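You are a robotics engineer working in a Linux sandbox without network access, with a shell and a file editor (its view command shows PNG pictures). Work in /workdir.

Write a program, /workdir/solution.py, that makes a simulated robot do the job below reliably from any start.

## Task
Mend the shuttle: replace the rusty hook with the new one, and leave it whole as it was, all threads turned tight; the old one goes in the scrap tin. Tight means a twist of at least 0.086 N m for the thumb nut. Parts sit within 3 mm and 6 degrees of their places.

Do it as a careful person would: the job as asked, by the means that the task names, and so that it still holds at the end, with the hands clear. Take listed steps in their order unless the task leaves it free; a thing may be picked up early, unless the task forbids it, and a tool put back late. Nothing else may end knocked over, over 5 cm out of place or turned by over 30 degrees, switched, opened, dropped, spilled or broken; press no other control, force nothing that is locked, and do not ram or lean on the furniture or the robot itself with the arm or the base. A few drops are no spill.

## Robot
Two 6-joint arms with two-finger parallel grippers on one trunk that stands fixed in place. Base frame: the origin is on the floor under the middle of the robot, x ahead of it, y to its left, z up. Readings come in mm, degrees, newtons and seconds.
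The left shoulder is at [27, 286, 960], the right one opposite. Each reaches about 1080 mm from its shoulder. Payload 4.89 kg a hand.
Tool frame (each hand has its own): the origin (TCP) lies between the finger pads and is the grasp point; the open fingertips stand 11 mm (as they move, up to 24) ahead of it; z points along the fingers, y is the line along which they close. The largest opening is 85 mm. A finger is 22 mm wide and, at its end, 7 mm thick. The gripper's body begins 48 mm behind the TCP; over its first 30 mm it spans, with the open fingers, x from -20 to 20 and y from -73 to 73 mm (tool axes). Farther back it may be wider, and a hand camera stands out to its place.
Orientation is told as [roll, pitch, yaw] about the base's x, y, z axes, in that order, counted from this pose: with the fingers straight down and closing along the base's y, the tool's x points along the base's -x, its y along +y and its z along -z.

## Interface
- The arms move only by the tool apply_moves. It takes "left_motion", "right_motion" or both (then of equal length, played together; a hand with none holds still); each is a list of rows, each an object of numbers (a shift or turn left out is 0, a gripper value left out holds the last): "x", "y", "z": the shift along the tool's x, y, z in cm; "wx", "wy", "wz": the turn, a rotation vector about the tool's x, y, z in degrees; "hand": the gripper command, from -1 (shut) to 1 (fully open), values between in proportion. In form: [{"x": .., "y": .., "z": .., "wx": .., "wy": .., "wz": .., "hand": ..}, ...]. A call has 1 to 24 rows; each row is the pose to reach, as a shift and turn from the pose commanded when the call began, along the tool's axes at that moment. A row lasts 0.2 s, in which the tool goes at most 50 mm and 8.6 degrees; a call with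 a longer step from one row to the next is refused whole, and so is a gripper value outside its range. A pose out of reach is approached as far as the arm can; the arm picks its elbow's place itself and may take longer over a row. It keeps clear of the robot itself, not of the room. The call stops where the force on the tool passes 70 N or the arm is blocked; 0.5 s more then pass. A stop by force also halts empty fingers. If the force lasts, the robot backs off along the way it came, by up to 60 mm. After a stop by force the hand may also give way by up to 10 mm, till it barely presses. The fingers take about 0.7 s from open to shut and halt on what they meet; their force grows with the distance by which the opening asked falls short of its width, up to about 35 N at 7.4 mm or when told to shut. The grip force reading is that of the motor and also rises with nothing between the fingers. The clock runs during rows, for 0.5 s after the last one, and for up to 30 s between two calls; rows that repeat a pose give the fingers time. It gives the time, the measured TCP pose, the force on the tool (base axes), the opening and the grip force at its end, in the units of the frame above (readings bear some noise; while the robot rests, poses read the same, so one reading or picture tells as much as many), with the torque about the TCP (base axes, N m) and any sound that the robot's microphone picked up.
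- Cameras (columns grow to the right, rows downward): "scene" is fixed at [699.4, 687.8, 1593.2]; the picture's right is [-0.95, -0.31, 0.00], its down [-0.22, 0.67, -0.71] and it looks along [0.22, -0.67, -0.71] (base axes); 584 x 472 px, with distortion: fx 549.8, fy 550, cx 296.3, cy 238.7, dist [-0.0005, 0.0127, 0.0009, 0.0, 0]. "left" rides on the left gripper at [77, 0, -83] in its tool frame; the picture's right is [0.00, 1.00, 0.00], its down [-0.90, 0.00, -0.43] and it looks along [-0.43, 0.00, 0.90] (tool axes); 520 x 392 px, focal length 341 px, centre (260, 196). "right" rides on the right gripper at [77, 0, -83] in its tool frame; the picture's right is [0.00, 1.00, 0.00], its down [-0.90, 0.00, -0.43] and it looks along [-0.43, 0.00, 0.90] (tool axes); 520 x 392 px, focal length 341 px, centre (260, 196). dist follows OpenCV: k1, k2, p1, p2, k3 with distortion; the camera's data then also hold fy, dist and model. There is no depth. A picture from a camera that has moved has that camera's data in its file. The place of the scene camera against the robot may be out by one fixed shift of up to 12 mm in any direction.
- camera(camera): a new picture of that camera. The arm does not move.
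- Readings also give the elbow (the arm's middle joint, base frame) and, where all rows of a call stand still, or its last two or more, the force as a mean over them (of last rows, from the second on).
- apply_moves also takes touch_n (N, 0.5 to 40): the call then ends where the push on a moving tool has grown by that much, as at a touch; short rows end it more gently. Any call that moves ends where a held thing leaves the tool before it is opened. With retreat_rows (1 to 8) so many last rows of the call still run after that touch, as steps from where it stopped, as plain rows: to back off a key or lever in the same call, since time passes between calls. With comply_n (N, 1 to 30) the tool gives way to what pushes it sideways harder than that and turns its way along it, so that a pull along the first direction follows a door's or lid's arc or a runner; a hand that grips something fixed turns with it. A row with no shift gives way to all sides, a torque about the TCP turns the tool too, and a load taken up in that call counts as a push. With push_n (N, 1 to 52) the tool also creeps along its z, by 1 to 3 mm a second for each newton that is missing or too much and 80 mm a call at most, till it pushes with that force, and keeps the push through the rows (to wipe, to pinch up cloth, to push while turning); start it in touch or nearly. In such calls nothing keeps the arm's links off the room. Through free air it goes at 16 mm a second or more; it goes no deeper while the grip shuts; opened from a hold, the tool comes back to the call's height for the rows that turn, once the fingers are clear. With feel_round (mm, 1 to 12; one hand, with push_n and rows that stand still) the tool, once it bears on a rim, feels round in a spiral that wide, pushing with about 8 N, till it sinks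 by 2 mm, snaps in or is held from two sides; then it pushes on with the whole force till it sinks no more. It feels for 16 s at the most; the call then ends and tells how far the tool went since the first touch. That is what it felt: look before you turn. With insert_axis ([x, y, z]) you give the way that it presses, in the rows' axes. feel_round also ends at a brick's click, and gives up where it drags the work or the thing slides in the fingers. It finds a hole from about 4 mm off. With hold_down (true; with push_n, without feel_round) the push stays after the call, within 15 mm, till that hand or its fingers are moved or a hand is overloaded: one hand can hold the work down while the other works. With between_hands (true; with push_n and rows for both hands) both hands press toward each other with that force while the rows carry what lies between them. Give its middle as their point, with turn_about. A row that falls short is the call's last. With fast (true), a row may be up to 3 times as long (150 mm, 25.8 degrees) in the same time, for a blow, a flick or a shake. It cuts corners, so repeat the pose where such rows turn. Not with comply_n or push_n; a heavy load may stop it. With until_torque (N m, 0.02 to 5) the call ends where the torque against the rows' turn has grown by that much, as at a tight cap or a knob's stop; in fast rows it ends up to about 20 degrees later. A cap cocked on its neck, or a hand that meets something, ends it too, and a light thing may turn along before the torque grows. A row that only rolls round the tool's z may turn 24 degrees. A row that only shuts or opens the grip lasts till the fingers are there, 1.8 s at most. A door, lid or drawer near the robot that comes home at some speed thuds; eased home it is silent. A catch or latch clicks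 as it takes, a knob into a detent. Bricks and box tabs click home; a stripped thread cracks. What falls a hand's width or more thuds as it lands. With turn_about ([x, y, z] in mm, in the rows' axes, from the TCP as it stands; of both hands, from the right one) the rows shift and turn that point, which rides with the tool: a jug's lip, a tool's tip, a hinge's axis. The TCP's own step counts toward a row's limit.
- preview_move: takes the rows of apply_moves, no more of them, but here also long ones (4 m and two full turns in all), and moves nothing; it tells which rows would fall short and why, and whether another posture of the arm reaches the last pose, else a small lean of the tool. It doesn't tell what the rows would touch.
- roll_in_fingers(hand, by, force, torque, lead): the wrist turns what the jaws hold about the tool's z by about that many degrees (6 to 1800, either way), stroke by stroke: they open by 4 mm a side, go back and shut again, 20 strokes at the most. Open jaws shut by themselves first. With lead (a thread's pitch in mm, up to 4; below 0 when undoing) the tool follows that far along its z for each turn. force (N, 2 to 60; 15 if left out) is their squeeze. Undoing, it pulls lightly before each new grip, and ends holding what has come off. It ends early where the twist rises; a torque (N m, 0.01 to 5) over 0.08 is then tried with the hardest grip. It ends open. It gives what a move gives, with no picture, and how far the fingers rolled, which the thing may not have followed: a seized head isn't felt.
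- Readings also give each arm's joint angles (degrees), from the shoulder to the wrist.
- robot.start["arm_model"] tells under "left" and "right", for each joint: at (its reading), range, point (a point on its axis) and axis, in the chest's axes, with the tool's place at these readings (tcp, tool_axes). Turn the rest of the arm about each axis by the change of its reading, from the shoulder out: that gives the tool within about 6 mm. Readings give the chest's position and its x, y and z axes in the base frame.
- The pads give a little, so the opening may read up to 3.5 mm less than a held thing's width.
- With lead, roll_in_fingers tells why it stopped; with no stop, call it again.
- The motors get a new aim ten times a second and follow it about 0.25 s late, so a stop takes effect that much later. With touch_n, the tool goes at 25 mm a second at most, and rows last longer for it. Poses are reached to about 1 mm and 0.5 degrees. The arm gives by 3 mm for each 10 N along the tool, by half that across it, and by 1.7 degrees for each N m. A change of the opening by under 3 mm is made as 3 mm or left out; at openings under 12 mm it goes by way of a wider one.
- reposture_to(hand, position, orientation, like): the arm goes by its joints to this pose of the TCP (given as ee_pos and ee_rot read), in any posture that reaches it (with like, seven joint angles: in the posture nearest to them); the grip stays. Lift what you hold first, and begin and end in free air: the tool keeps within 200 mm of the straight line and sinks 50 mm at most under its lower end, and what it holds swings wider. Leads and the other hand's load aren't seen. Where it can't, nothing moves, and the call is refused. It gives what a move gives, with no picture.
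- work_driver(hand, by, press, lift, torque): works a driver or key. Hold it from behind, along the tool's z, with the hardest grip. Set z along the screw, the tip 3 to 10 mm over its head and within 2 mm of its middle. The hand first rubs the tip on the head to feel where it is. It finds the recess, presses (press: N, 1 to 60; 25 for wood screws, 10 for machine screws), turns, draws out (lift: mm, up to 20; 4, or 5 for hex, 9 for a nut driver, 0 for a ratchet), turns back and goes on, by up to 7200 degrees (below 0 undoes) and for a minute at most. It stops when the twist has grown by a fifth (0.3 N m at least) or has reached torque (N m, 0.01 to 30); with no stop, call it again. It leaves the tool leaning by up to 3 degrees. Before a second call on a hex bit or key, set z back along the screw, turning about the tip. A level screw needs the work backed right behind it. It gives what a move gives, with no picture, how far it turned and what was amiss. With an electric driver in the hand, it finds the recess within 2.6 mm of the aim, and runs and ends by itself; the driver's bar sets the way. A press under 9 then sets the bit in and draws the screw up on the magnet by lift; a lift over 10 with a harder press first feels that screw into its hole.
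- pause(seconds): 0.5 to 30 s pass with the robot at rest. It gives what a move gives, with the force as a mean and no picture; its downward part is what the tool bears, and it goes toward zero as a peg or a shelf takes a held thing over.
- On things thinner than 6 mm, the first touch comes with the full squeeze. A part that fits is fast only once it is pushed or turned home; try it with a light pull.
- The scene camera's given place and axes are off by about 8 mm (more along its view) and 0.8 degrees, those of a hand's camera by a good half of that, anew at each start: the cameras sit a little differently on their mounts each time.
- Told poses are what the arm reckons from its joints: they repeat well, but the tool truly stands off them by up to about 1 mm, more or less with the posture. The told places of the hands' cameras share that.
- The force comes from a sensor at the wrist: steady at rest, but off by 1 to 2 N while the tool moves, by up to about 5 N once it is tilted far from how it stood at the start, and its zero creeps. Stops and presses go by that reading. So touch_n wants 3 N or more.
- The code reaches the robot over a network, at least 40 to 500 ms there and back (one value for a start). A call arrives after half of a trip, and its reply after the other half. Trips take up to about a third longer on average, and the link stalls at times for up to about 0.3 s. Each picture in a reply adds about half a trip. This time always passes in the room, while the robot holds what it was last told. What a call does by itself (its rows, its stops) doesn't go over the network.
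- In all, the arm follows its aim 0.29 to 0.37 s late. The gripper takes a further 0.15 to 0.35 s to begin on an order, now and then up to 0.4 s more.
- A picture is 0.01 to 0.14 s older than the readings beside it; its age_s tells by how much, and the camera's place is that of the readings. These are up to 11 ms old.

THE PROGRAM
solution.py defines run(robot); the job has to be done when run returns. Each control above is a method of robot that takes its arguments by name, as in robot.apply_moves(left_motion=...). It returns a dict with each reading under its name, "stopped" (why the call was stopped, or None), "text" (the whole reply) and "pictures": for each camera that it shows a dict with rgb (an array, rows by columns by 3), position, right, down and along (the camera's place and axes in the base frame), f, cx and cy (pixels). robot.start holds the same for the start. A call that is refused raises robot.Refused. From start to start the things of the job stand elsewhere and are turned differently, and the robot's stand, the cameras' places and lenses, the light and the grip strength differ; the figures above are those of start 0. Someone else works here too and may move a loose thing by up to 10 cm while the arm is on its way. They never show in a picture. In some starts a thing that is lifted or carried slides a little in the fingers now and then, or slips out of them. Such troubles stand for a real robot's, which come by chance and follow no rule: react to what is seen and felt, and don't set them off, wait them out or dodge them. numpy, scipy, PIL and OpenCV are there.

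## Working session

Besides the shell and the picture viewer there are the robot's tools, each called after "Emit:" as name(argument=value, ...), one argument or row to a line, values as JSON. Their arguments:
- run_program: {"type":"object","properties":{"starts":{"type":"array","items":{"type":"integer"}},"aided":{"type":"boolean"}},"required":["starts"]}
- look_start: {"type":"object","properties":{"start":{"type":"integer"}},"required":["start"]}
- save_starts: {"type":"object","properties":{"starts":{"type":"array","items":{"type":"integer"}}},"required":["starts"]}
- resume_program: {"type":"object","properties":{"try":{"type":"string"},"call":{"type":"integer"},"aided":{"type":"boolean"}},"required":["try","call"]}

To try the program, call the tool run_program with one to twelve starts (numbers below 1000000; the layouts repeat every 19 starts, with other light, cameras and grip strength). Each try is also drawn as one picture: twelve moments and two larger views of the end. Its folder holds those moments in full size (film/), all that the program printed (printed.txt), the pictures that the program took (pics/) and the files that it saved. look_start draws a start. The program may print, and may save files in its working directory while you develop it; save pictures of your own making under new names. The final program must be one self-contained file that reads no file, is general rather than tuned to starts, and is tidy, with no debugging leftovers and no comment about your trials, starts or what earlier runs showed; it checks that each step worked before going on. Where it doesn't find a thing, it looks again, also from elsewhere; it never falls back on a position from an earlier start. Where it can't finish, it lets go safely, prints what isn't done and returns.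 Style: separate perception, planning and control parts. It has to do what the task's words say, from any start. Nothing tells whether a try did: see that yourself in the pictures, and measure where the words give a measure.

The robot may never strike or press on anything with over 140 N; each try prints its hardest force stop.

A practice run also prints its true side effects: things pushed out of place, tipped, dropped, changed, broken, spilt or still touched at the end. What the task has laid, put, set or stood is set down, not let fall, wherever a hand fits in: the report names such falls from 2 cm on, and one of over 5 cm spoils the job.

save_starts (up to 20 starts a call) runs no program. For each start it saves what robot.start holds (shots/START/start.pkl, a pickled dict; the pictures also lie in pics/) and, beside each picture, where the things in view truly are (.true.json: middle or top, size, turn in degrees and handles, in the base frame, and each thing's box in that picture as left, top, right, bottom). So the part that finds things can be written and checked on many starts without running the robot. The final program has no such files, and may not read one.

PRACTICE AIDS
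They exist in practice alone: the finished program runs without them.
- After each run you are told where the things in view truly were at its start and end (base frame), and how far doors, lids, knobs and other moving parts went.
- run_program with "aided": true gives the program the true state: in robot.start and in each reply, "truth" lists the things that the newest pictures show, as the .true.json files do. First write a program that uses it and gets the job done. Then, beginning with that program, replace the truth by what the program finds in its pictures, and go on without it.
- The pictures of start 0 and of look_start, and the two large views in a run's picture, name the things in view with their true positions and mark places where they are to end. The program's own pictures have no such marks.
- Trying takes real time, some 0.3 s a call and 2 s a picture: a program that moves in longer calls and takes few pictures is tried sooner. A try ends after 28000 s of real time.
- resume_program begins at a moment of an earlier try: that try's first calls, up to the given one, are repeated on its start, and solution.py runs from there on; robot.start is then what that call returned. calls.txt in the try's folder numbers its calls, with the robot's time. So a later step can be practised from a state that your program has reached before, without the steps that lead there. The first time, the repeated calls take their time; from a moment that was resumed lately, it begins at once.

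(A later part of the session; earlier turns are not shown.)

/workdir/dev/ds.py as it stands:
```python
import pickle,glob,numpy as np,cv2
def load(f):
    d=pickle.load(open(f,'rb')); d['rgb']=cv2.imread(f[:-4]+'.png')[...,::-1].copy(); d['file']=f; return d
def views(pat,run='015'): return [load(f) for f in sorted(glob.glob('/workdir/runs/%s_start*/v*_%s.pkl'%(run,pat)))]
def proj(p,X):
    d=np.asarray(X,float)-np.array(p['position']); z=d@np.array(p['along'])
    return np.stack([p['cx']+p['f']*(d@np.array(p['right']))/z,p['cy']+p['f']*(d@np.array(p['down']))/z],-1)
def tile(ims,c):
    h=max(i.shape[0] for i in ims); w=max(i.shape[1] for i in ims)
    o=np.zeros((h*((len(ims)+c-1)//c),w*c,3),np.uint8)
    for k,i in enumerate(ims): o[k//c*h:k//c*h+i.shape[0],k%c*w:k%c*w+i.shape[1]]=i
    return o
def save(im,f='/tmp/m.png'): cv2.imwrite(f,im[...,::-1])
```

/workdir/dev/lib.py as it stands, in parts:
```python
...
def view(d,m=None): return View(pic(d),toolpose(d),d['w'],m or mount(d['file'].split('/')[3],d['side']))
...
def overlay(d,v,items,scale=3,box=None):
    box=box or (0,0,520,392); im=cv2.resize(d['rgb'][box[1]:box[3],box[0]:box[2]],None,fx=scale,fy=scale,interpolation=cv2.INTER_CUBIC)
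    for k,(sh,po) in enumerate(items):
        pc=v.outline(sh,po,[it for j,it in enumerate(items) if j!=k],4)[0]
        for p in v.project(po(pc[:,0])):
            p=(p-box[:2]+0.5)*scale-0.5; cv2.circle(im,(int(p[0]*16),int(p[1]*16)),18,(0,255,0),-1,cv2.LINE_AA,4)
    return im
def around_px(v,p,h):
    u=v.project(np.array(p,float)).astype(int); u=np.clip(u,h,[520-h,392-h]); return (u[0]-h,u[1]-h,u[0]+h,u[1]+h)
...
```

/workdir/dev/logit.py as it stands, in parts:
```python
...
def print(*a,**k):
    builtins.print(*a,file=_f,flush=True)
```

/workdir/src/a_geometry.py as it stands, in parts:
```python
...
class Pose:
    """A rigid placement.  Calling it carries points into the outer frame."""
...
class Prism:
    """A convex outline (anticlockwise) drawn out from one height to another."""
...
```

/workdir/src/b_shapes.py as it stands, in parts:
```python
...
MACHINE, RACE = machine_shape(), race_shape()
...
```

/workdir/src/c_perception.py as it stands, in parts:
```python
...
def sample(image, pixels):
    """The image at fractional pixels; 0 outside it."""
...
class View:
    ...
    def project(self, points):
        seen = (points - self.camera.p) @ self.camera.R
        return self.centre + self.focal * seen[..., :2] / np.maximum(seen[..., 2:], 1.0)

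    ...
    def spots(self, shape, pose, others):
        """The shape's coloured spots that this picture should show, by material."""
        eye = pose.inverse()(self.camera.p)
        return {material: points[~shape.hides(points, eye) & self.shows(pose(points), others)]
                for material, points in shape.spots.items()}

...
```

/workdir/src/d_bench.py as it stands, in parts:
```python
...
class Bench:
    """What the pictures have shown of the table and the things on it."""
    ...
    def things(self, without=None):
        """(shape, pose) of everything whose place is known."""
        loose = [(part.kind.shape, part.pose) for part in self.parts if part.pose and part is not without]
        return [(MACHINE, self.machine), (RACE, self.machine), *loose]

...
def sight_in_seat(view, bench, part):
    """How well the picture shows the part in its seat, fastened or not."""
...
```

View /workdir/runs/018_start0/film.png

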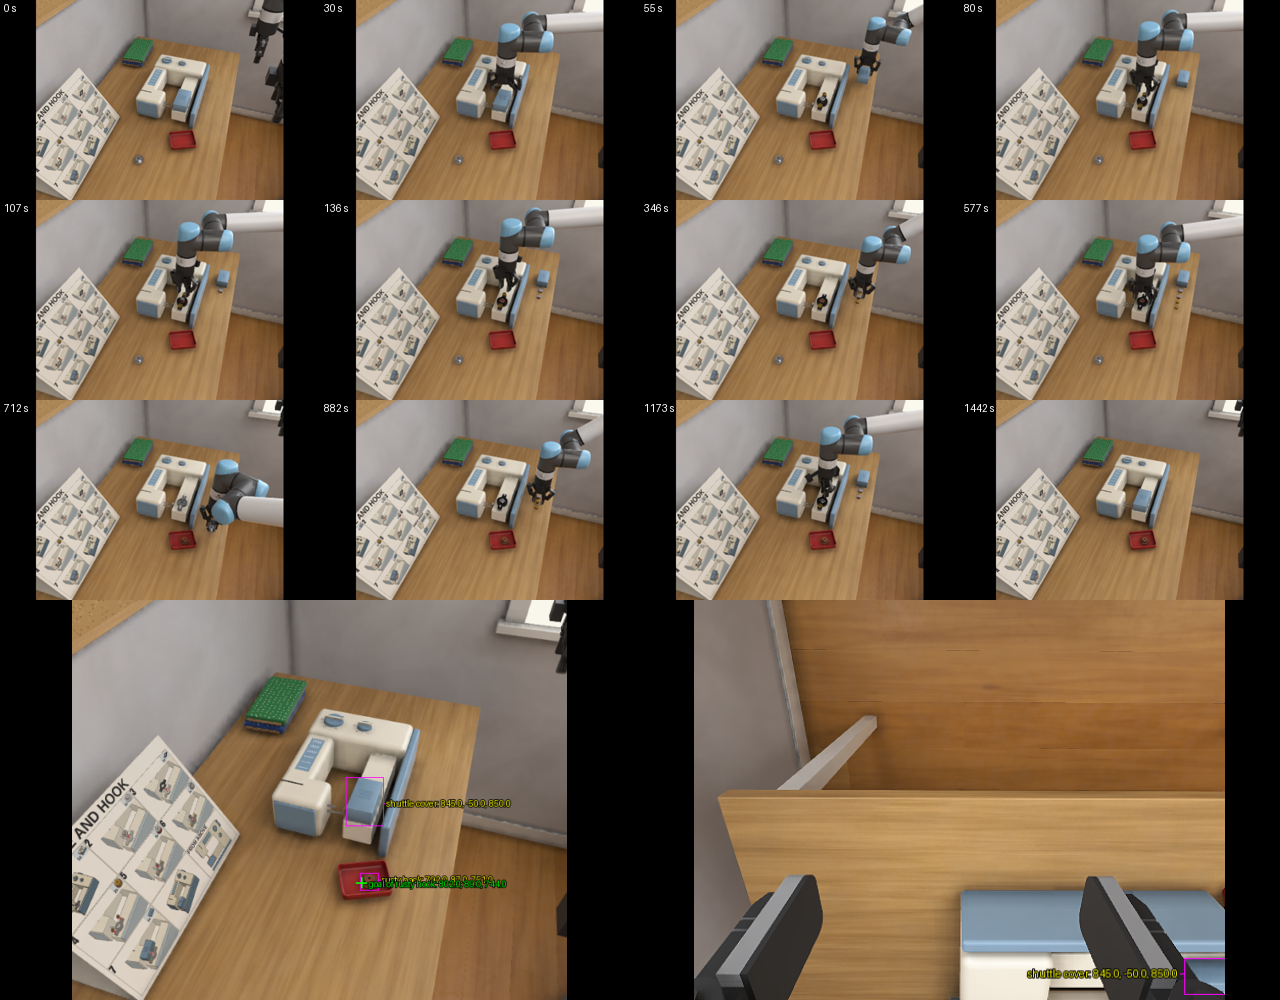

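```bash
cd /workdir; cat > dev/ctx.sh <<'E'
#!/bin/bash
# ctx.sh run [before] [after] : context around mishaps
grep -n -B${2:-12} -A${3:-8} '^!!' /workdir/runs/$1/log.txt | sed -e 's/np.float64//g' -e 's/array//g' -e 's/  */ /g' -e 's/stopped in row [0-9]* ([a-z]* hand): /STOP /' | cut -c1-210
E
chmod +x dev/ctx.sh; dev/ctx.sh 018_start0 16 22; echo; echo =========; dev/ctx.sh 018_start1 14 10 | head -70
```

```text
270- c196 746 r [692.1, 8.6, 797.3] [-0.2, -0.1, 83.9] w22.8 F[-1.1, -0.1, -0.7] T-0.01 {'touch_n': 15} 
271- c197 747 r [693.0, -50.9, 797.2] [0.3, 0.0, 89.7] w22.8 F[-0.8, -0.4, 0.0] T-0.02 
272- c198 749 r [691.3, -51.2, 899.0] [0.1, -0.1, 89.7] w22.8 F[-0.7, -0.6, -0.7] T-0.02 
273- c199 752 r [845.4, -50.6, 900.0] [-0.4, -0.2, 90.3] w22.8 F[-1.0, -0.3, -0.6] T-0.01 
274- v043 carry c200
275- measure_hold new hook [-0.2 0. 21.5] -> [-0.3 0. 21.6] world [845.5 -50.3 878.4] y36.3 t0 | true [845.0, -50.0, 878.0] y107 t0 (0.0s)
276- c201 753 r [845.3, -50.8, 891.8] [-0.2, 0.4, 89.8] w22.8 F[-1.0, 0.0, -0.6] T0.03 {'touch_n': 5} 
277- sink to [845.3 -51.3 863.1] y89.9 t180
278- c202 757 r [845.3, -51.0, 863.1] [-0.1, 0.2, 89.8] w22.8 F[-1.9, 1.7, 2.3] T0.01 {'push_n': 5, 'comply_n': 2} 
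279- sunk True [0. 0.3 0. ]
280- c203 758 r [845.3, -51.3, 862.0] [-0.1, 0.2, 89.8] w35.1 F[-1.1, 0.0, 0.5] T-0.01 
281- c204 760 r [845.5, -51.4, 901.5] [-0.1, 0.2, 89.8] w34.8 F[-0.6, 0.0, -0.4] T0.00 
282- c205 761 r [845.5, -51.4, 901.5] [-0.1, 0.2, 89.8] w69.9 F[-0.9, -0.2, -0.6] T0.01 
283- v044 look_at_shuttle c206
284- track_machine [845.3 -51. 740. ] y-0.2 t0[([914.0, -190.0, 807.0], -90.0)] (0.1s)
285- confirm new hook None sc None | true [845.0, -51.0, 841.0] y107 t0 (0.0s)
286:!! Mishap ("it isn't in its seat",)
287- c207 763 r [845.5, -51.4, 901.5] [-0.1, 0.2, 89.8] w78.0 F[-1.1, -0.2, -0.5] T0.00 
288- c208 766 r [845.4, -50.5, 932.1] [-0.1, 0.0, -0.3] w78.0 F[-1.2, -0.1, -0.6] T-0.01 
289- c209 768 r [845.4, -50.5, 932.1] [-0.1, 0.0, -0.3] w84.9 F[-1.2, -0.3, -0.6] T-0.01 
290- v045 search c210
291- discover new hook [845. -51.6 841.5] y35.8 t0 0.43 | true [845.0, -51.0, 841.0] y107 t0 (0.3s)
292- plan_grasp new hook ('right', ([845. , -51.6, 863.6]), ([-0., 0., 90.]), 35.8, (0.3)) (0.0s)
293- c211 772 r [844.6, -51.3, 907.7] [0.1, 0.1, 89.7] w84.9 F[-0.8, -0.3, 0.0] T0.02 
294- c212 773 r [844.6, -51.3, 907.8] [0.1, 0.1, 89.7] w36.0 F[-0.7, -0.3, -0.2] T0.02 
295- c213 775 r [844.9, -52.3, 898.2] [0.1, 0.1, 89.7] w36.0 F[-1.0, 0.0, 0.4] T0.03 {'touch_n': 6} 
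296- v046 approach c214
297- track_machine [845.2 -50.7 740. ] y-0.2 t0[([914.0, -190.0, 807.0], -90.0)] (0.1s)
298- confirm new hook None sc None | true [845.0, -51.0, 841.0] y107 t0 (0.0s)
299- c215 776 r [845.1, -52.3, 908.0] [0.1, 0.1, 89.7] w36.0 F[-0.9, -0.2, -0.4] T0.01 
300- c216 779 r [844.7, -51.3, 931.4] [0.3, -0.1, 0.1] w36.0 F[-0.8, -0.5, -0.5] T-0.01 
301- c217 781 r [844.7, -51.3, 931.4] [0.3, -0.1, 0.1] w85.2 F[-0.9, -0.5, -0.3] T0.00 
302- v047 search c218
303- discover new hook [844.9 -51.3 841.5] y35.8 t0 0.44 | true [845.0, -51.0, 841.0] y107 t0 (0.3s)
304- plan_grasp new hook ('right', ([844.9, -51.3, 863.6]), ([-0., 0., 90.]), 35.8, (0.3)) (0.0s)
305- c219 785 r [844.7, -50.9, 907.7] [0.2, 0.1, 89.6] w85.2 F[-0.7, -0.2, 0.1] T0.01 
306- c220 787 r [844.7, -50.9, 907.7] [0.2, 0.1, 89.6] w36.0 F[-0.6, -0.3, -0.1] T0.01 
307- c221 788 r [845.7, -51.9, 898.9] [-0.3, 0.0, 89.6] w36.0 F[-0.6, 0.3, 0.2] T0.00 {'touch_n': 6} 
308- v048 approach c222

=========
146- track_machine [694.9 -49. 740.4] y-0.1 t0[([764.0, -190.0, 807.0], -90.0)] (0.2s)
147- confirm outer thumb nut [694.7 -11.5 854. ] y-0.1 t0 sc 0.49 | true [695.0, -12.0, 853.0] y0 t0 (0.0s)
148- plan_grasp outer thumb nut ('right', ([694.7, -11.5, 873.3]), ([-0., 0., 67.]), 29.8, (0.9)) (0.0s)
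149- c106 394 r [694.8, -11.7, 908.5] [0.5, 0.0, 67.8] w28.8 F[-0.2, -0.3, -1.5] T-0.01 
150- c107 396 r [694.9, -11.7, 873.4] [0.0, 0.0, 67.4] w28.8 F[-0.2, -0.7, -0.6] T0.00 {'touch_n': 5} 
151- c108 463 r [695.0, -11.5, 875.4] [-0.4, -0.1, 177.3] w25.9 F[-0.9, -0.5, -1.5] T-0.02 {'force': 20, 'by': -1800, 'lead': -0.8} ['fingers rolled: -830.0', 'strokes: 6']
152- c109 525 r [694.2, -11.4, 877.6] [0.1, -0.3, 177.6] w25.9 F[-0.8, 0.7, -1.3] T0.00 {'force': 20, 'by': -1800, 'lead': -0.8} ['fingers rolled: -720.0', 'strokes: 5']
153- c110 586 r [694.9, -11.6, 883.8] [0.1, -0.2, 177.6] w16.6 F[-0.8, 0.0, -1.4] T-0.01 {'force': 20, 'by': -1800, 'lead': -0.8} ['fingers rolled: -720.0', 'strokes: 5', 'stopped: it has come off its thread an
154- c111 588 r [695.0, -11.8, 891.7] [0.1, -0.2, 177.6] w16.6 F[-0.4, -0.4, -1.6] T-0.01 {'touch_n': 15} 
155- c112 590 r [694.0, 66.5, 891.8] [0.1, -0.2, 177.6] w16.6 F[-0.3, -0.5, -0.9] T-0.01 
156- c113 591 r [696.0, 66.1, 885.6] [0.1, -0.2, 177.6] w16.6 F[-0.7, 0.3, -0.8] T-0.01 
157- c114 596 r [542.3, -12.0, 885.4] [-0.1, 0.0, 82.5] w16.6 F[-0.6, 0.4, -0.9] T0.00 
158- c115 598 r [541.2, -11.8, 802.1] [0.0, 0.0, 82.5] w0.0 F[-0.5, 0.2, -1.1] T-0.01 ['heard: thud', 'STOP the held thing left the tool; the commanded pose is now the measured ']
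159- c116 600 r [541.2, -11.8, 802.0] [-0.1, 0.0, 82.5] w0.0 F[-0.6, 0.2, -0.8] T0.00 {'seconds': 1.5} 
160:!! Mishap ("it isn't between the fingers",)
161- c117 603 r [541.4, -11.8, 909.7] [-0.1, 0.0, 82.5] w0.0 F[-0.6, 0.1, -1.2] T-0.02 
162- c118 605 r [695.4, -48.2, 908.4] [0.2, -0.1, 90.0] w0.0 F[-1.1, 0.5, -0.8] T-0.01 
163- c119 607 r [695.2, -48.1, 908.4] [0.2, -0.1, 90.0] w69.8 F[-1.3, 0.3, -0.8] T-0.01 
164- c120 608 r [695.1, -49.8, 902.5] [-0.1, 0.3, 90.0] w69.8 F[-1.0, 0.0, -0.5] T0.00 {'touch_n': 6} 
165- v027 look_at_shuttle c121
166- track_machine [695. -49.4 740.4] y-0.1 t0[([764.0, -190.0, 807.0], -90.0)] (0.1s)
167- c122 612 r [541.0, -10.7, 901.8] [0.0, -0.2, -0.1] w69.8 F[-0.5, 0.3, -1.1] T-0.01 
168- c123 614 r [541.1, -10.7, 901.7] [0.0, -0.1, -0.1] w85.3 F[-0.7, 0.3, -1.0] T-0.01 
169- c124 616 r [541.3, -11.6, 873.0] [0.0, -0.1, -0.1] w85.3 F[-0.3, 0.1, -0.4] T-0.01 {'touch_n': 6} 
170- v028 search c125
--
286- c208 806 r [712.4, 7.5, 900.6] [0.4, -0.4, -17.9] w22.7 F[-0.9, 0.6, -0.9] T0.02 
287- c209 812 r [694.5, -48.6, 899.9] [0.1, 0.1, 90.0] w22.7 F[-0.8, 0.8, -0.9] T-0.01 
288- v045 carry c210
289- measure_hold new hook [ 0.3 -0. 22.6] -> [ 0.3 -0. 22.6] world [694.5 -48.9 877.3] y-144.0 t0 | true [695.0, -50.0, 877.0] y-145 t1 (0.0s)
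290- c211 814 r [695.1, -49.5, 893.5] [0.1, 0.1, 90.0] w22.7 F[-0.8, 1.2, -0.1] T0.01 {'touch_n': 5} 
291- sink to [694.8 -49.1 864.6] y90.0 t180
292- c212 818 r [694.7, -49.1, 865.0] [0.2, -1.1, 90.0] w22.7 F[-0.6, 0.1, -0.7] T0.01 {'push_n': 5, 'comply_n': 2} 
293- sunk True [-0.1 -0. 0.4]
294- c213 820 r [694.7, -49.2, 864.9] [0.2, -1.1, 90.0] w35.3 F[-0.6, 0.2, -0.5] T0.02 
295- c214 821 r [695.0, -49.2, 902.0] [0.2, -1.1, 90.0] w35.3 F[-0.5, 0.1, -0.8] T-0.02 
296- c215 823 r [694.9, -49.4, 902.8] [0.2, -1.1, 90.0] w69.8 F[-0.5, 0.2, -1.0] T-0.01 
297- v046 look_at_shuttle c216
298- track_machine [695. -49.4 740.4] y-0.1 t0[([764.0, -190.0, 807.0], -90.0)] (0.1s)
299- confirm new hook None sc None | true [695.0, -50.0, 841.0] y-145 t0 (0.0s)
300:!! Mishap ("it isn't in its seat",)
301- c217 825 r [694.9, -49.4, 902.9] [0.2, -1.1, 90.0] w78.1 F[-0.6, 0.4, -1.1] T-0.02 
302- c218 829 r [694.9, -48.9, 931.7] [0.1, -0.1, -0.2] w78.1 F[-0.6, 0.1, -0.4] T0.00 
303- c219 830 r [694.8, -48.9, 931.6] [0.1, -0.1, -0.1] w85.3 F[-0.5, 0.2, -0.6] T0.00 
304- v047 search c220
305- discover new hook None None | true [695.0, -50.0, 841.0] y-145 t0 (0.3s)
306- c221 835 r [695.4, -49.4, 931.9] [0.2, -0.2, 89.7] w85.3 F[-0.7, 0.3, -0.8] T-0.01 
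307- v048 search c222
308- discover new hook None None | true [695.0, -50.0, 841.0] y-145 t0 (0.4s)
309- c223 841 r [695.2, -49.7, 932.3] [-0.1, -0.3, -82.1] w85.3 F[-1.0, 0.0, -0.2] T0.01 
310- c224 843 r [694.5, -48.6, 931.0] [0.4, -0.1, -90.2] w85.3 F[-0.9, 0.1, -0.1] T0.01 
--
351- c253 902 r [700.7, -0.1, 1079.8] [0.0, -14.8, 0.0] w85.3 F[-0.5, 0.1, 1.2] T0.03 {'touch_n': 6} 
352- v061 search c254
353- discover new hook [703.5 -13. 838. ] y35.9 t180 0.43 | true [695.0, -50.0, 841.0] y-145 t0 (0.2s)
354- c255 905 r [703.4, -12.9, 927.9] [0.0, -0.2, -0.1] w85.3 F[-1.3, -0.1, -0.3] T0.01 
355- v062 search c256
356- discover new hook None None | true [695.0, -50.0, 841.0] y-145 t0 (0.2s)
357- c257 910 r [703.5, -12.7, 928.2] [-0.2, 0.0, 89.8] w85.3 F[-0.6, -0.4, -0.2] T0.02 
358- v063 search c258
359- discover new hook None None | true [695.0, -50.0, 841.0] y-145 t0 (0.4s)
360- c259 914 r [501.9, -380.8, 1090.9] [0.2, 0.3, 0.1] w85.3 F[-1.0, -0.1, -0.6] T0.01 
361- c260 916 r [499.6, -379.8, 1090.1] [-0.3, 0.1, 0.1] w85.3 F[-0.8, -0.2, 0.2] T0.01 {'touch_n': 6} 
362- c261 917 l [559.4, 400.6, 1080.1] [0.2, 0.1, -0.2] w85.0 F[0.0, 0.0, 0.1] T0.00 
363- v064 search c262
364- discover new hook None None | true [695.0, -50.0, 841.0] y-145 t0 (0.1s)
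365:!! Failure ("the new hook isn't to be seen",)
366- c263 919 l [500.6, 379.5, 1089.3] [0.0, 0.1, 0.3] w85.0 F[0.1, -0.1, 0.0] T-0.03 
367-END
```

```bash
cd /workdir; export OMP_NUM_THREADS=1; cat >> dev/lib.py <<'E'
def dump(run,n): return load(glob.glob('/workdir/runs/%s/v%03d_*.pkl'%(run,n))[0])
def state(d):
    """bench and view as the program had them"""
    s=d['state']; b=Bench(); b.machine=Pose(*s['machine']); b.worker=s['worker']
    for p in b.parts:
        po,la,se=s['parts'][p.name]; p.pose=po and Pose(*po); p.last=la and Pose(*la); p.seated=se
    b.tall=[Prism(o,740,1010) for o in s['tall']]
    return b,view(d,Pose(*s['mount']))
def byname(b,n): return [p for p in b.parts if p.name==n][0]
E
python - <<'E'
exec(open('/workdir/dev/lib.py').read())
ims=[]
for run,n in (('018_start0',44),('018_start0',45),('018_start1',46),('018_start1',47)):
    d=dump(run,n); b,v=state(d); s=sight_in_seat(v,b,b.new_hook); print(run,n,s.edges,s.colour,s.shown,s.length,s.score)
    box=around_px(v,s.pose.p,60); ims+=[overlay(d,v,[],3,box),overlay(d,v,[(b.new_hook.kind.shape,s.pose),(RACE,b.machine)],3,box)]
    for m,pts in v.spots(b.new_hook.kind.shape,s.pose,b.things(b.new_hook)).items(): print(sample(v.colour,v.project(s.pose(pts)))[::3].T)
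save(tile(ims,4))
E
```

```text
018_start0 44 0.6458256117053068 1.0 0.3020408163265306 74 0.39013138992810376
[[-0.16 -0.19 -0.19 -0.17]
 [ 0.33  0.34  0.35  0.33]
 [-0.05  0.09  0.08 -0.03]]
018_start0 45 0.7166029927321242 1.0 0.2971698113207547 63 0.42590555228418703
[[-0.16 -0.21 -0.21 -0.17]
 [ 0.34  0.39  0.38  0.36]
 [ 0.03  0.13  0.13  0.08]]
018_start1 46 0.6295025583204651 1.0 0.30472103004291845 71 0.3836453359721289
[[-0.2  -0.18 -0.18 -0.2 ]
 [ 0.36  0.35  0.35  0.36]
 [ 0.26 -0.02  0.03  0.22]]
018_start1 47 0.6232550410724014 1.0 0.30198019801980197 61 0.3764213614397672
[[-0.21 -0.16 -0.18 -0.21]
 [ 0.39  0.37  0.36  0.4 ]
 [ 0.06 -0.06 -0.03  0.08]]
```

View /tmp/m.png

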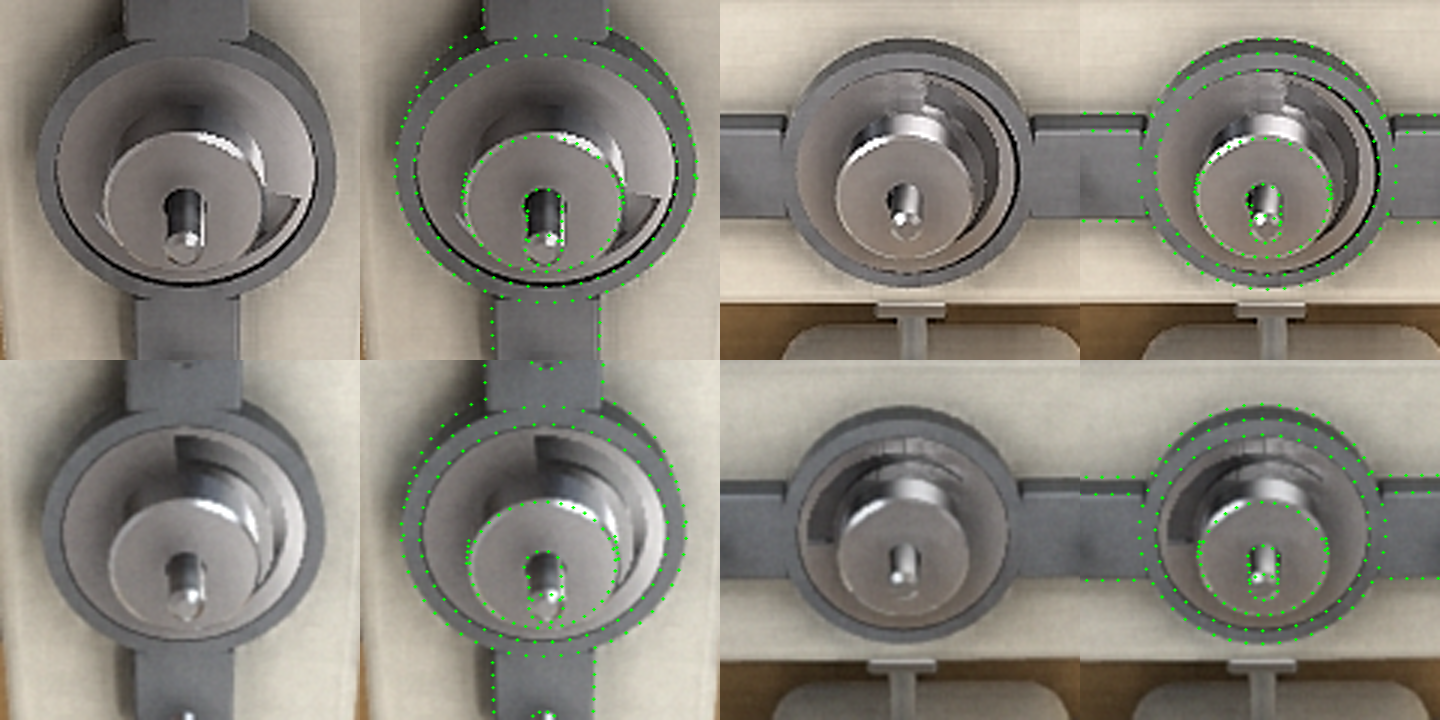

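```bash
cd /workdir; dev/ctx.sh 018_start5 14 3; tail -32 runs/018_start5/log.txt | cut -c1-220; echo =========; dev/ctx.sh 018_start7 10 22
```

```text
206- c149 652 r [793.4, -146.8, 905.7] [0.2, 22.0, 89.9] w36.0 F[0.8, -1.1, -0.1] T-0.03 {'touch_n': 6} 
207- v033 approach c150
208- confirm rusty hook [ 794.7 -150.9 846.2] y-0.1 t0 sc 0.74 | true [795.0, -150.0, 841.0] y0 t0 (0.0s)
209- plan_grasp rusty hook ('right', ([ 794.7, -147.6, 870.8]), ([ 0., 22., 90.]), 35.8, (7.6)) (1.1s)
210- c151 655 r [794.8, -146.9, 905.6] [0.2, 22.0, 89.9] w36.0 F[1.3, -1.4, -0.4] T-0.06 
211- c152 658 r [795.2, -147.8, 870.9] [0.2, 22.0, 89.9] w36.0 F[1.0, -0.8, -0.1] T-0.05 {'touch_n': 5} 
212- c153 660 r [795.1, -147.7, 871.1] [0.1, 22.0, 89.9] w22.8 F[0.8, -0.7, 0.1] T-0.05 
213- c154 662 r [795.1, -147.8, 902.4] [0.1, 22.0, 89.9] w22.8 F[0.7, -0.6, -0.6] T-0.07 {'touch_n': 15} 
214- c155 665 r [793.7, -34.9, 901.0] [0.2, 22.0, 89.9] w22.8 F[1.5, -1.5, -0.3] T-0.09 
215- c156 666 r [795.6, -35.2, 858.0] [-0.4, 22.2, 89.7] w22.8 F[1.5, -1.4, -0.5] T-0.07 
216- c157 669 r [793.8, -36.2, 857.6] [-0.1, 21.6, 56.5] w22.8 F[0.8, -0.9, -0.3] T-0.06 ['right hand out of reach, approached as far as the arm can: row 8 (row 8: joint 3 at its end (1 is at']
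217- c158 671 r [791.8, -37.3, 876.0] [-0.2, 21.4, 56.6] w22.8 F[1.3, -1.0, -0.2] T-0.09 {'touch_n': 15} ['right hand out of reach, approached as far as the arm can: row 6 (row 6: joint 3 at its end (1 is at']
218- c159 673 r [791.5, -37.2, 882.3] [-0.8, 21.5, 56.4] w22.8 F[1.5, -0.9, -0.7] T-0.09 {'touch_n': 30, 'comply_n': 3} ['right hand out of reach, approached as far as the arm can: row 3 (row 3: joint 3 at its 
219- c160 674 r [791.3, -37.1, 882.1] [-0.8, 21.5, 56.4] w34.9 F[1.8, -0.8, -0.4] T-0.09 
220:!! Mishap ('it is stuck',)
221- c161 676 r [790.3, -37.8, 889.2] [-0.8, 21.4, 56.4] w34.9 F[0.9, -0.6, -0.1] T-0.07 ['right hand out of reach, approached as far as the arm can: row 1 (row 1: joint 3 at its end (1 is at']
222- c162 680 r [499.5, -380.0, 1088.6] [0.4, -0.2, -0.3] w34.9 F[0.6, 0.3, -0.1] T-0.01 
223- c163 682 r [499.6, -379.9, 1088.5] [0.4, -0.2, -0.2] w85.2 F[0.6, 0.0, -0.3] T-0.01 
      c141 636 r [794.7, -149.5, 898.4] [-0.1, 0.1, 90.1] w36.0 F[-0.1, -0.7, 0.0] T0.02 {'touch_n': 6} 
    v031 approach c142
    track_machine [ 794.7 -150.   739.7] y-0.1 t0[([864.0, -290.0, 807.0], -90.0)] (0.1s)
    confirm rusty hook None sc None | true [795.0, -150.0, 841.0] y0 t0 (0.0s)
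      c143 638 r [794.6, -149.5, 907.4] [-0.1, 0.1, 90.1] w36.0 F[0.1, -1.2, -0.4] T-0.01  
      c144 641 r [794.7, -150.0, 930.9] [-0.2, 0.2, -0.2] w36.0 F[-0.3, 0.2, -0.8] T0.00  
      c145 643 r [794.7, -149.9, 930.7] [-0.2, 0.2, -0.2] w85.2 F[-0.1, 0.1, -0.8] T-0.01  
    v032 search c146
    discover rusty hook [ 793.  -149.9  846.2] y-0.1 t0 0.77 | true [795.0, -150.0, 841.0] y0 t0 (0.3s)
    plan_grasp rusty hook ('right', array([ 793. , -146.6,  870.8]), array([ 0., 22., 90.]), 35.8, np.float64(7.6)) (1.2s)
      c147 649 r [793.2, -146.8, 910.3] [-0.2, 21.7, 89.8] w85.2 F[1.2, -1.4, -0.3] T-0.06  
      c148 651 r [793.2, -146.8, 910.4] [-0.3, 21.7, 89.8] w36.0 F[1.0, -1.7, -0.2] T-0.05  
      c149 652 r [793.4, -146.8, 905.7] [0.2, 22.0, 89.9] w36.0 F[0.8, -1.1, -0.1] T-0.03 {'touch_n': 6} 
    v033 approach c150
    confirm rusty hook [ 794.7 -150.9  846.2] y-0.1 t0 sc 0.74 | true [795.0, -150.0, 841.0] y0 t0 (0.0s)
    plan_grasp rusty hook ('right', array([ 794.7, -147.6,  870.8]), array([ 0., 22., 90.]), 35.8, np.float64(7.6)) (1.1s)
      c151 655 r [794.8, -146.9, 905.6] [0.2, 22.0, 89.9] w36.0 F[1.3, -1.4, -0.4] T-0.06  
      c152 658 r [795.2, -147.8, 870.9] [0.2, 22.0, 89.9] w36.0 F[1.0, -0.8, -0.1] T-0.05 {'touch_n': 5} 
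      c153 660 r [795.1, -147.7, 871.1] [0.1, 22.0, 89.9] w22.8 F[0.8, -0.7, 0.1] T-0.05  
      c154 662 r [795.1, -147.8, 902.4] [0.1, 22.0, 89.9] w22.8 F[0.7, -0.6, -0.6] T-0.07 {'touch_n': 15} 
      c155 665 r [793.7, -34.9, 901.0] [0.2, 22.0, 89.9] w22.8 F[1.5, -1.5, -0.3] T-0.09  
      c156 666 r [795.6, -35.2, 858.0] [-0.4, 22.2, 89.7] w22.8 F[1.5, -1.4, -0.5] T-0.07  
      c157 669 r [793.8, -36.2, 857.6] [-0.1, 21.6, 56.5] w22.8 F[0.8, -0.9, -0.3] T-0.06  ['right hand out of reach, approached as far as the arm can: row 8 (row 8: joint 3 at its end (1 is at']
      c158 671 r [791.8, -37.3, 876.0] [-0.2, 21.4, 56.6] w22.8 F[1.3, -1.0, -0.2] T-0.09 {'touch_n': 15} ['right hand out of reach, approached as far as the arm can: row 6 (row 6: joint 3 at its end (1 is at']
      c159 673 r [791.5, -37.2, 882.3] [-0.8, 21.5, 56.4] w22.8 F[1.5, -0.9, -0.7] T-0.09 {'touch_n': 30, 'comply_n': 3} ['right hand out of reach, approached as far as the arm can: row 3 (row 3: joint 3 at its end (1 is
      c160 674 r [791.3, -37.1, 882.1] [-0.8, 21.5, 56.4] w34.9 F[1.8, -0.8, -0.4] T-0.09  
!! Mishap ('it is stuck',)
      c161 676 r [790.3, -37.8, 889.2] [-0.8, 21.4, 56.4] w34.9 F[0.9, -0.6, -0.1] T-0.07  ['right hand out of reach, approached as far as the arm can: row 1 (row 1: joint 3 at its end (1 is at']
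      c162 680 r [499.5, -380.0, 1088.6] [0.4, -0.2, -0.3] w34.9 F[0.6, 0.3, -0.1] T-0.01  
      c163 682 r [499.6, -379.9, 1088.5] [0.4, -0.2, -0.2] w85.2 F[0.6, 0.0, -0.3] T-0.01  
      c164 683 r [499.4, -379.9, 1089.5] [0.0, 0.3, -0.2] w85.2 F[0.2, -0.1, -0.5] T-0.01 {'touch_n': 6} 
END
=========
71- plan_grasp bobbin case ('right', ([ 644.6, -100.6, 876.9]), ([ 0., -0., 74.]), 37.0, (0.6)) (0.0s)
72- c51 90 r [644.6, -101.1, 911.6] [0.0, 0.0, 73.7] w37.0 F[1.3, 0.6, 1.0] T0.00 
73- c52 93 r [644.5, -100.1, 877.6] [0.0, 0.0, 74.2] w37.0 F[0.3, -0.4, 0.9] T0.00 {'touch_n': 5} 
74- c53 94 r [644.8, -100.2, 877.8] [-0.1, 0.0, 74.2] w24.1 F[0.7, -0.5, 1.2] T0.01 
75- c54 96 r [644.2, -100.1, 897.7] [0.0, 0.0, 74.2] w24.1 F[-0.2, 0.5, 0.1] T-0.02 {'touch_n': 40} ['heard: pop']
76- c55 98 r [645.5, 15.0, 897.3] [0.0, 0.0, 74.2] w24.1 F[0.4, -0.3, 0.4] T0.00 
77- c56 101 r [645.5, 14.6, 795.8] [0.0, 0.0, 74.2] w24.1 F[-0.1, 0.2, 1.0] T0.00 
78- c57 103 r [491.5, 30.2, 794.3] [-0.2, 0.0, 74.7] w24.1 F[0.4, -0.6, 0.7] T0.00 
79- c58 106 r [492.2, -92.0, 794.4] [-0.1, -0.2, 74.7] w0.0 F[1.0, 0.0, 0.8] T-0.01 ['STOP the held thing left the tool; the commanded pose is now the measured ']
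80- c59 108 r [492.2, -92.0, 794.4] [-0.2, -0.1, 74.7] w0.0 F[0.7, 0.6, 0.3] T-0.01 {'seconds': 1.5} 
81:!! Mishap ("it isn't between the fingers",)
82- c60 110 r [492.0, -91.8, 908.8] [-0.2, -0.1, 74.7] w0.0 F[0.3, 0.2, 0.1] T-0.02 
83- c61 112 r [645.3, -100.2, 908.6] [0.0, -0.3, 90.0] w0.0 F[-0.2, 0.3, 0.7] T0.00 
84- c62 114 r [645.1, -100.2, 908.6] [-0.1, -0.3, 90.0] w70.0 F[-0.2, 0.4, 0.5] T0.00 
85- c63 115 r [645.1, -100.1, 901.9] [0.3, 0.1, 90.0] w70.0 F[0.6, -1.2, 1.8] T0.01 {'touch_n': 6} 
86- v017 look_at_shuttle c64
87- track_machine [ 644.9 -100. 739.8] y-0.0 t0[([714.0, -240.0, 807.0], -90.0)] (0.2s)
88- c65 119 r [491.7, -92.2, 900.0] [0.1, -0.1, -0.1] w70.0 F[1.0, 0.1, 1.1] T0.00 
89- c66 121 r [491.7, -92.2, 900.0] [0.1, 0.0, -0.1] w85.1 F[0.8, 0.2, 1.0] T-0.01 
90- c67 123 r [492.5, -92.4, 864.7] [-0.3, -0.3, -0.1] w85.1 F[-0.5, 0.1, 0.6] T0.00 {'touch_n': 6} 
91- v018 search c68
92- discover bobbin case [476.6 -32.8 747.3] y0.3 t0 0.75 | true [477.0, -33.0, 748.0] y-2 t0 (2.5s)
93- plan_grasp bobbin case ('right', ([476.6, -32.8, 766.4]), ([-0., -0., 75.]), 37.0, (0.5)) (0.0s)
94- c69 128 r [492.7, -92.4, 907.7] [-0.3, -0.4, -0.1] w85.1 F[0.0, 0.9, 0.3] T0.00 
95- c70 131 r [475.8, -33.1, 908.0] [0.3, 0.0, 75.6] w85.1 F[1.7, 0.0, 1.0] T-0.01 
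96- c71 133 r [475.9, -33.1, 908.2] [0.3, 0.0, 75.5] w37.3 F[1.5, -0.1, 1.0] T-0.01 
97- c72 138 r [476.9, -32.6, 800.9] [-0.1, 0.2, 75.0] w37.3 F[0.5, 0.4, 1.3] T0.00 {'touch_n': 6} 
98- v019 approach c73
99- confirm bobbin case [476.8 -32.7 747.3] y-0.4 t0 sc 0.74 | true [477.0, -33.0, 748.0] y-2 t0 (0.1s)
100- plan_grasp bobbin case ('right', ([476.8, -32.7, 766.4]), ([-0., -0., 75.]), 37.0, (0.5)) (0.0s)
101- c74 140 r [476.9, -32.7, 801.0] [0.1, -0.5, 75.0] w37.3 F[0.0, 0.9, 1.2] T0.01 
102- c75 143 r [477.0, -32.6, 767.3] [-0.1, 0.2, 74.5] w37.3 F[0.0, 0.1, 0.7] T0.01 {'touch_n': 5} 
103- c76 144 r [477.1, -32.6, 767.2] [-0.1, 0.2, 74.5] w24.1 F[0.1, 0.1, 0.8] T0.01 
--
171- confirm outer thumb nut [644.6 -62.3 853.3] y-0.0 t0 sc 0.57 | true [645.0, -62.0, 853.0] y0 t0 (0.0s)
172- plan_grasp outer thumb nut ('right', ([644.6, -62.3, 872.6]), ([-0., -0., 67.]), 29.8, (0.9)) (0.0s)
173- c124 415 r [644.2, -62.6, 907.9] [0.0, -0.2, 67.6] w28.7 F[0.2, 0.3, -0.1] T-0.01 
174- c125 418 r [645.0, -62.1, 872.5] [0.2, 0.2, 67.2] w28.7 F[0.7, 0.2, 0.9] T0.00 {'touch_n': 5} 
175- c126 481 r [645.3, -62.1, 874.2] [0.6, -0.4, 167.2] w25.7 F[0.2, -0.1, 0.1] T-0.01 {'force': 20, 'by': -1800, 'lead': -0.8} ['fingers rolled: -820.0', 'strokes: 6']
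176- c127 557 r [644.7, -62.2, 875.3] [0.3, 0.2, 167.1] w25.7 F[0.8, 0.4, -0.7] T0.01 {'force': 20, 'by': -1800, 'lead': -0.8} ['fingers rolled: -900.0', 'strokes: 6']
177- c128 603 r [644.5, -61.9, 881.8] [0.0, 0.3, 167.1] w16.5 F[0.4, -0.2, -0.1] T-0.01 {'force': 20, 'by': -1800, 'lead': -0.8} ['fingers rolled: -540.0', 'strokes: 4', 'stopped: it has come off its thread and
178- c129 605 r [644.3, -62.2, 890.9] [0.0, 0.3, 167.1] w16.5 F[0.6, 0.0, -0.1] T0.00 {'touch_n': 15} 
179- c130 607 r [644.7, 14.9, 890.8] [0.0, 0.3, 167.1] w0.0 F[0.8, 0.2, 0.6] T0.00 ['heard: thud', 'STOP the held thing left the tool; the commanded pose is now the measured ']
180- c131 609 r [644.8, 14.8, 890.8] [0.0, 0.3, 167.1] w0.0 F[0.7, 0.2, 0.6] T0.00 {'seconds': 1.5} 
181:!! Mishap ("it isn't between the fingers",)
182- c132 610 r [644.9, 14.8, 908.8] [0.0, 0.3, 167.1] w0.0 F[0.5, 0.0, 0.1] T-0.02 
183- c133 613 r [644.4, -100.3, 908.4] [-0.1, 0.1, 89.9] w0.0 F[0.5, 0.9, 0.7] T0.00 
184- c134 615 r [644.4, -100.2, 908.4] [-0.1, 0.1, 89.9] w70.0 F[0.5, 1.0, 0.6] T0.00 
185- c135 616 r [644.9, -99.5, 901.9] [-0.1, 0.1, 89.9] w70.0 F[0.2, 0.3, 0.8] T0.00 {'touch_n': 6} 
186- v030 look_at_shuttle c136
187- track_machine [644.8 -99.9 739.8] y-0.1 t0[([714.0, -240.0, 807.0], -90.0)] (0.1s)
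188- c137 620 r [644.7, 14.0, 961.9] [0.1, 0.2, 0.0] w70.0 F[0.6, 0.0, 1.0] T0.01 
189- c138 622 r [645.0, 14.4, 961.7] [0.2, 0.3, 0.1] w85.1 F[0.3, 0.0, 1.3] T0.01 
190- v031 search c139
191- discover outer thumb nut [688.8 55.9 745.3] y99.6 t0 0.45 | true [687.0, 55.0, 748.0] y41 t90 (0.1s)
192- c140 624 r [689.0, 55.5, 896.3] [0.0, -0.2, 0.1] w85.1 F[0.3, 0.0, 0.4] T0.00 
193- c141 628 r [688.5, 56.3, 835.1] [0.0, -0.2, -0.5] w85.1 F[0.6, -0.2, 1.0] T0.00 {'touch_n': 6} 
194- v032 search c142
195- discover outer thumb nut None None | true [687.0, 55.0, 748.0] y41 t90 (0.2s)
196- c143 630 r [688.6, 56.3, 896.0] [0.0, -0.2, -0.4] w85.1 F[1.1, -0.4, 0.0] T-0.01 
197- c144 633 r [689.6, 56.2, 896.3] [0.3, 0.0, 89.9] w85.1 F[0.9, 0.1, 0.4] T0.00 
198- c145 637 r [688.0, 55.1, 835.2] [0.3, 0.0, 89.9] w85.1 F[0.4, -0.3, 1.1] T0.00 {'touch_n': 6} 
199- v033 search c146
200- discover outer thumb nut [686.7 54.8 748.8] y-52.6 t90 0.47 | true [687.0, 55.0, 748.0] y41 t90 (0.2s)
201- plan_grasp outer thumb nut None (0.1s)
202:!! Failure ('no hand can get at the outer thumb nut',)
203- c147 640 r [687.9, 55.1, 895.3] [0.3, 0.0, 89.9] w85.1 F[-0.3, 0.2, 0.5] T-0.01 
204- c148 643 r [499.7, -380.1, 1088.8] [-0.1, -0.4, 0.1] w85.1 F[0.9, 0.5, 0.7] T-0.01 
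205-END
```

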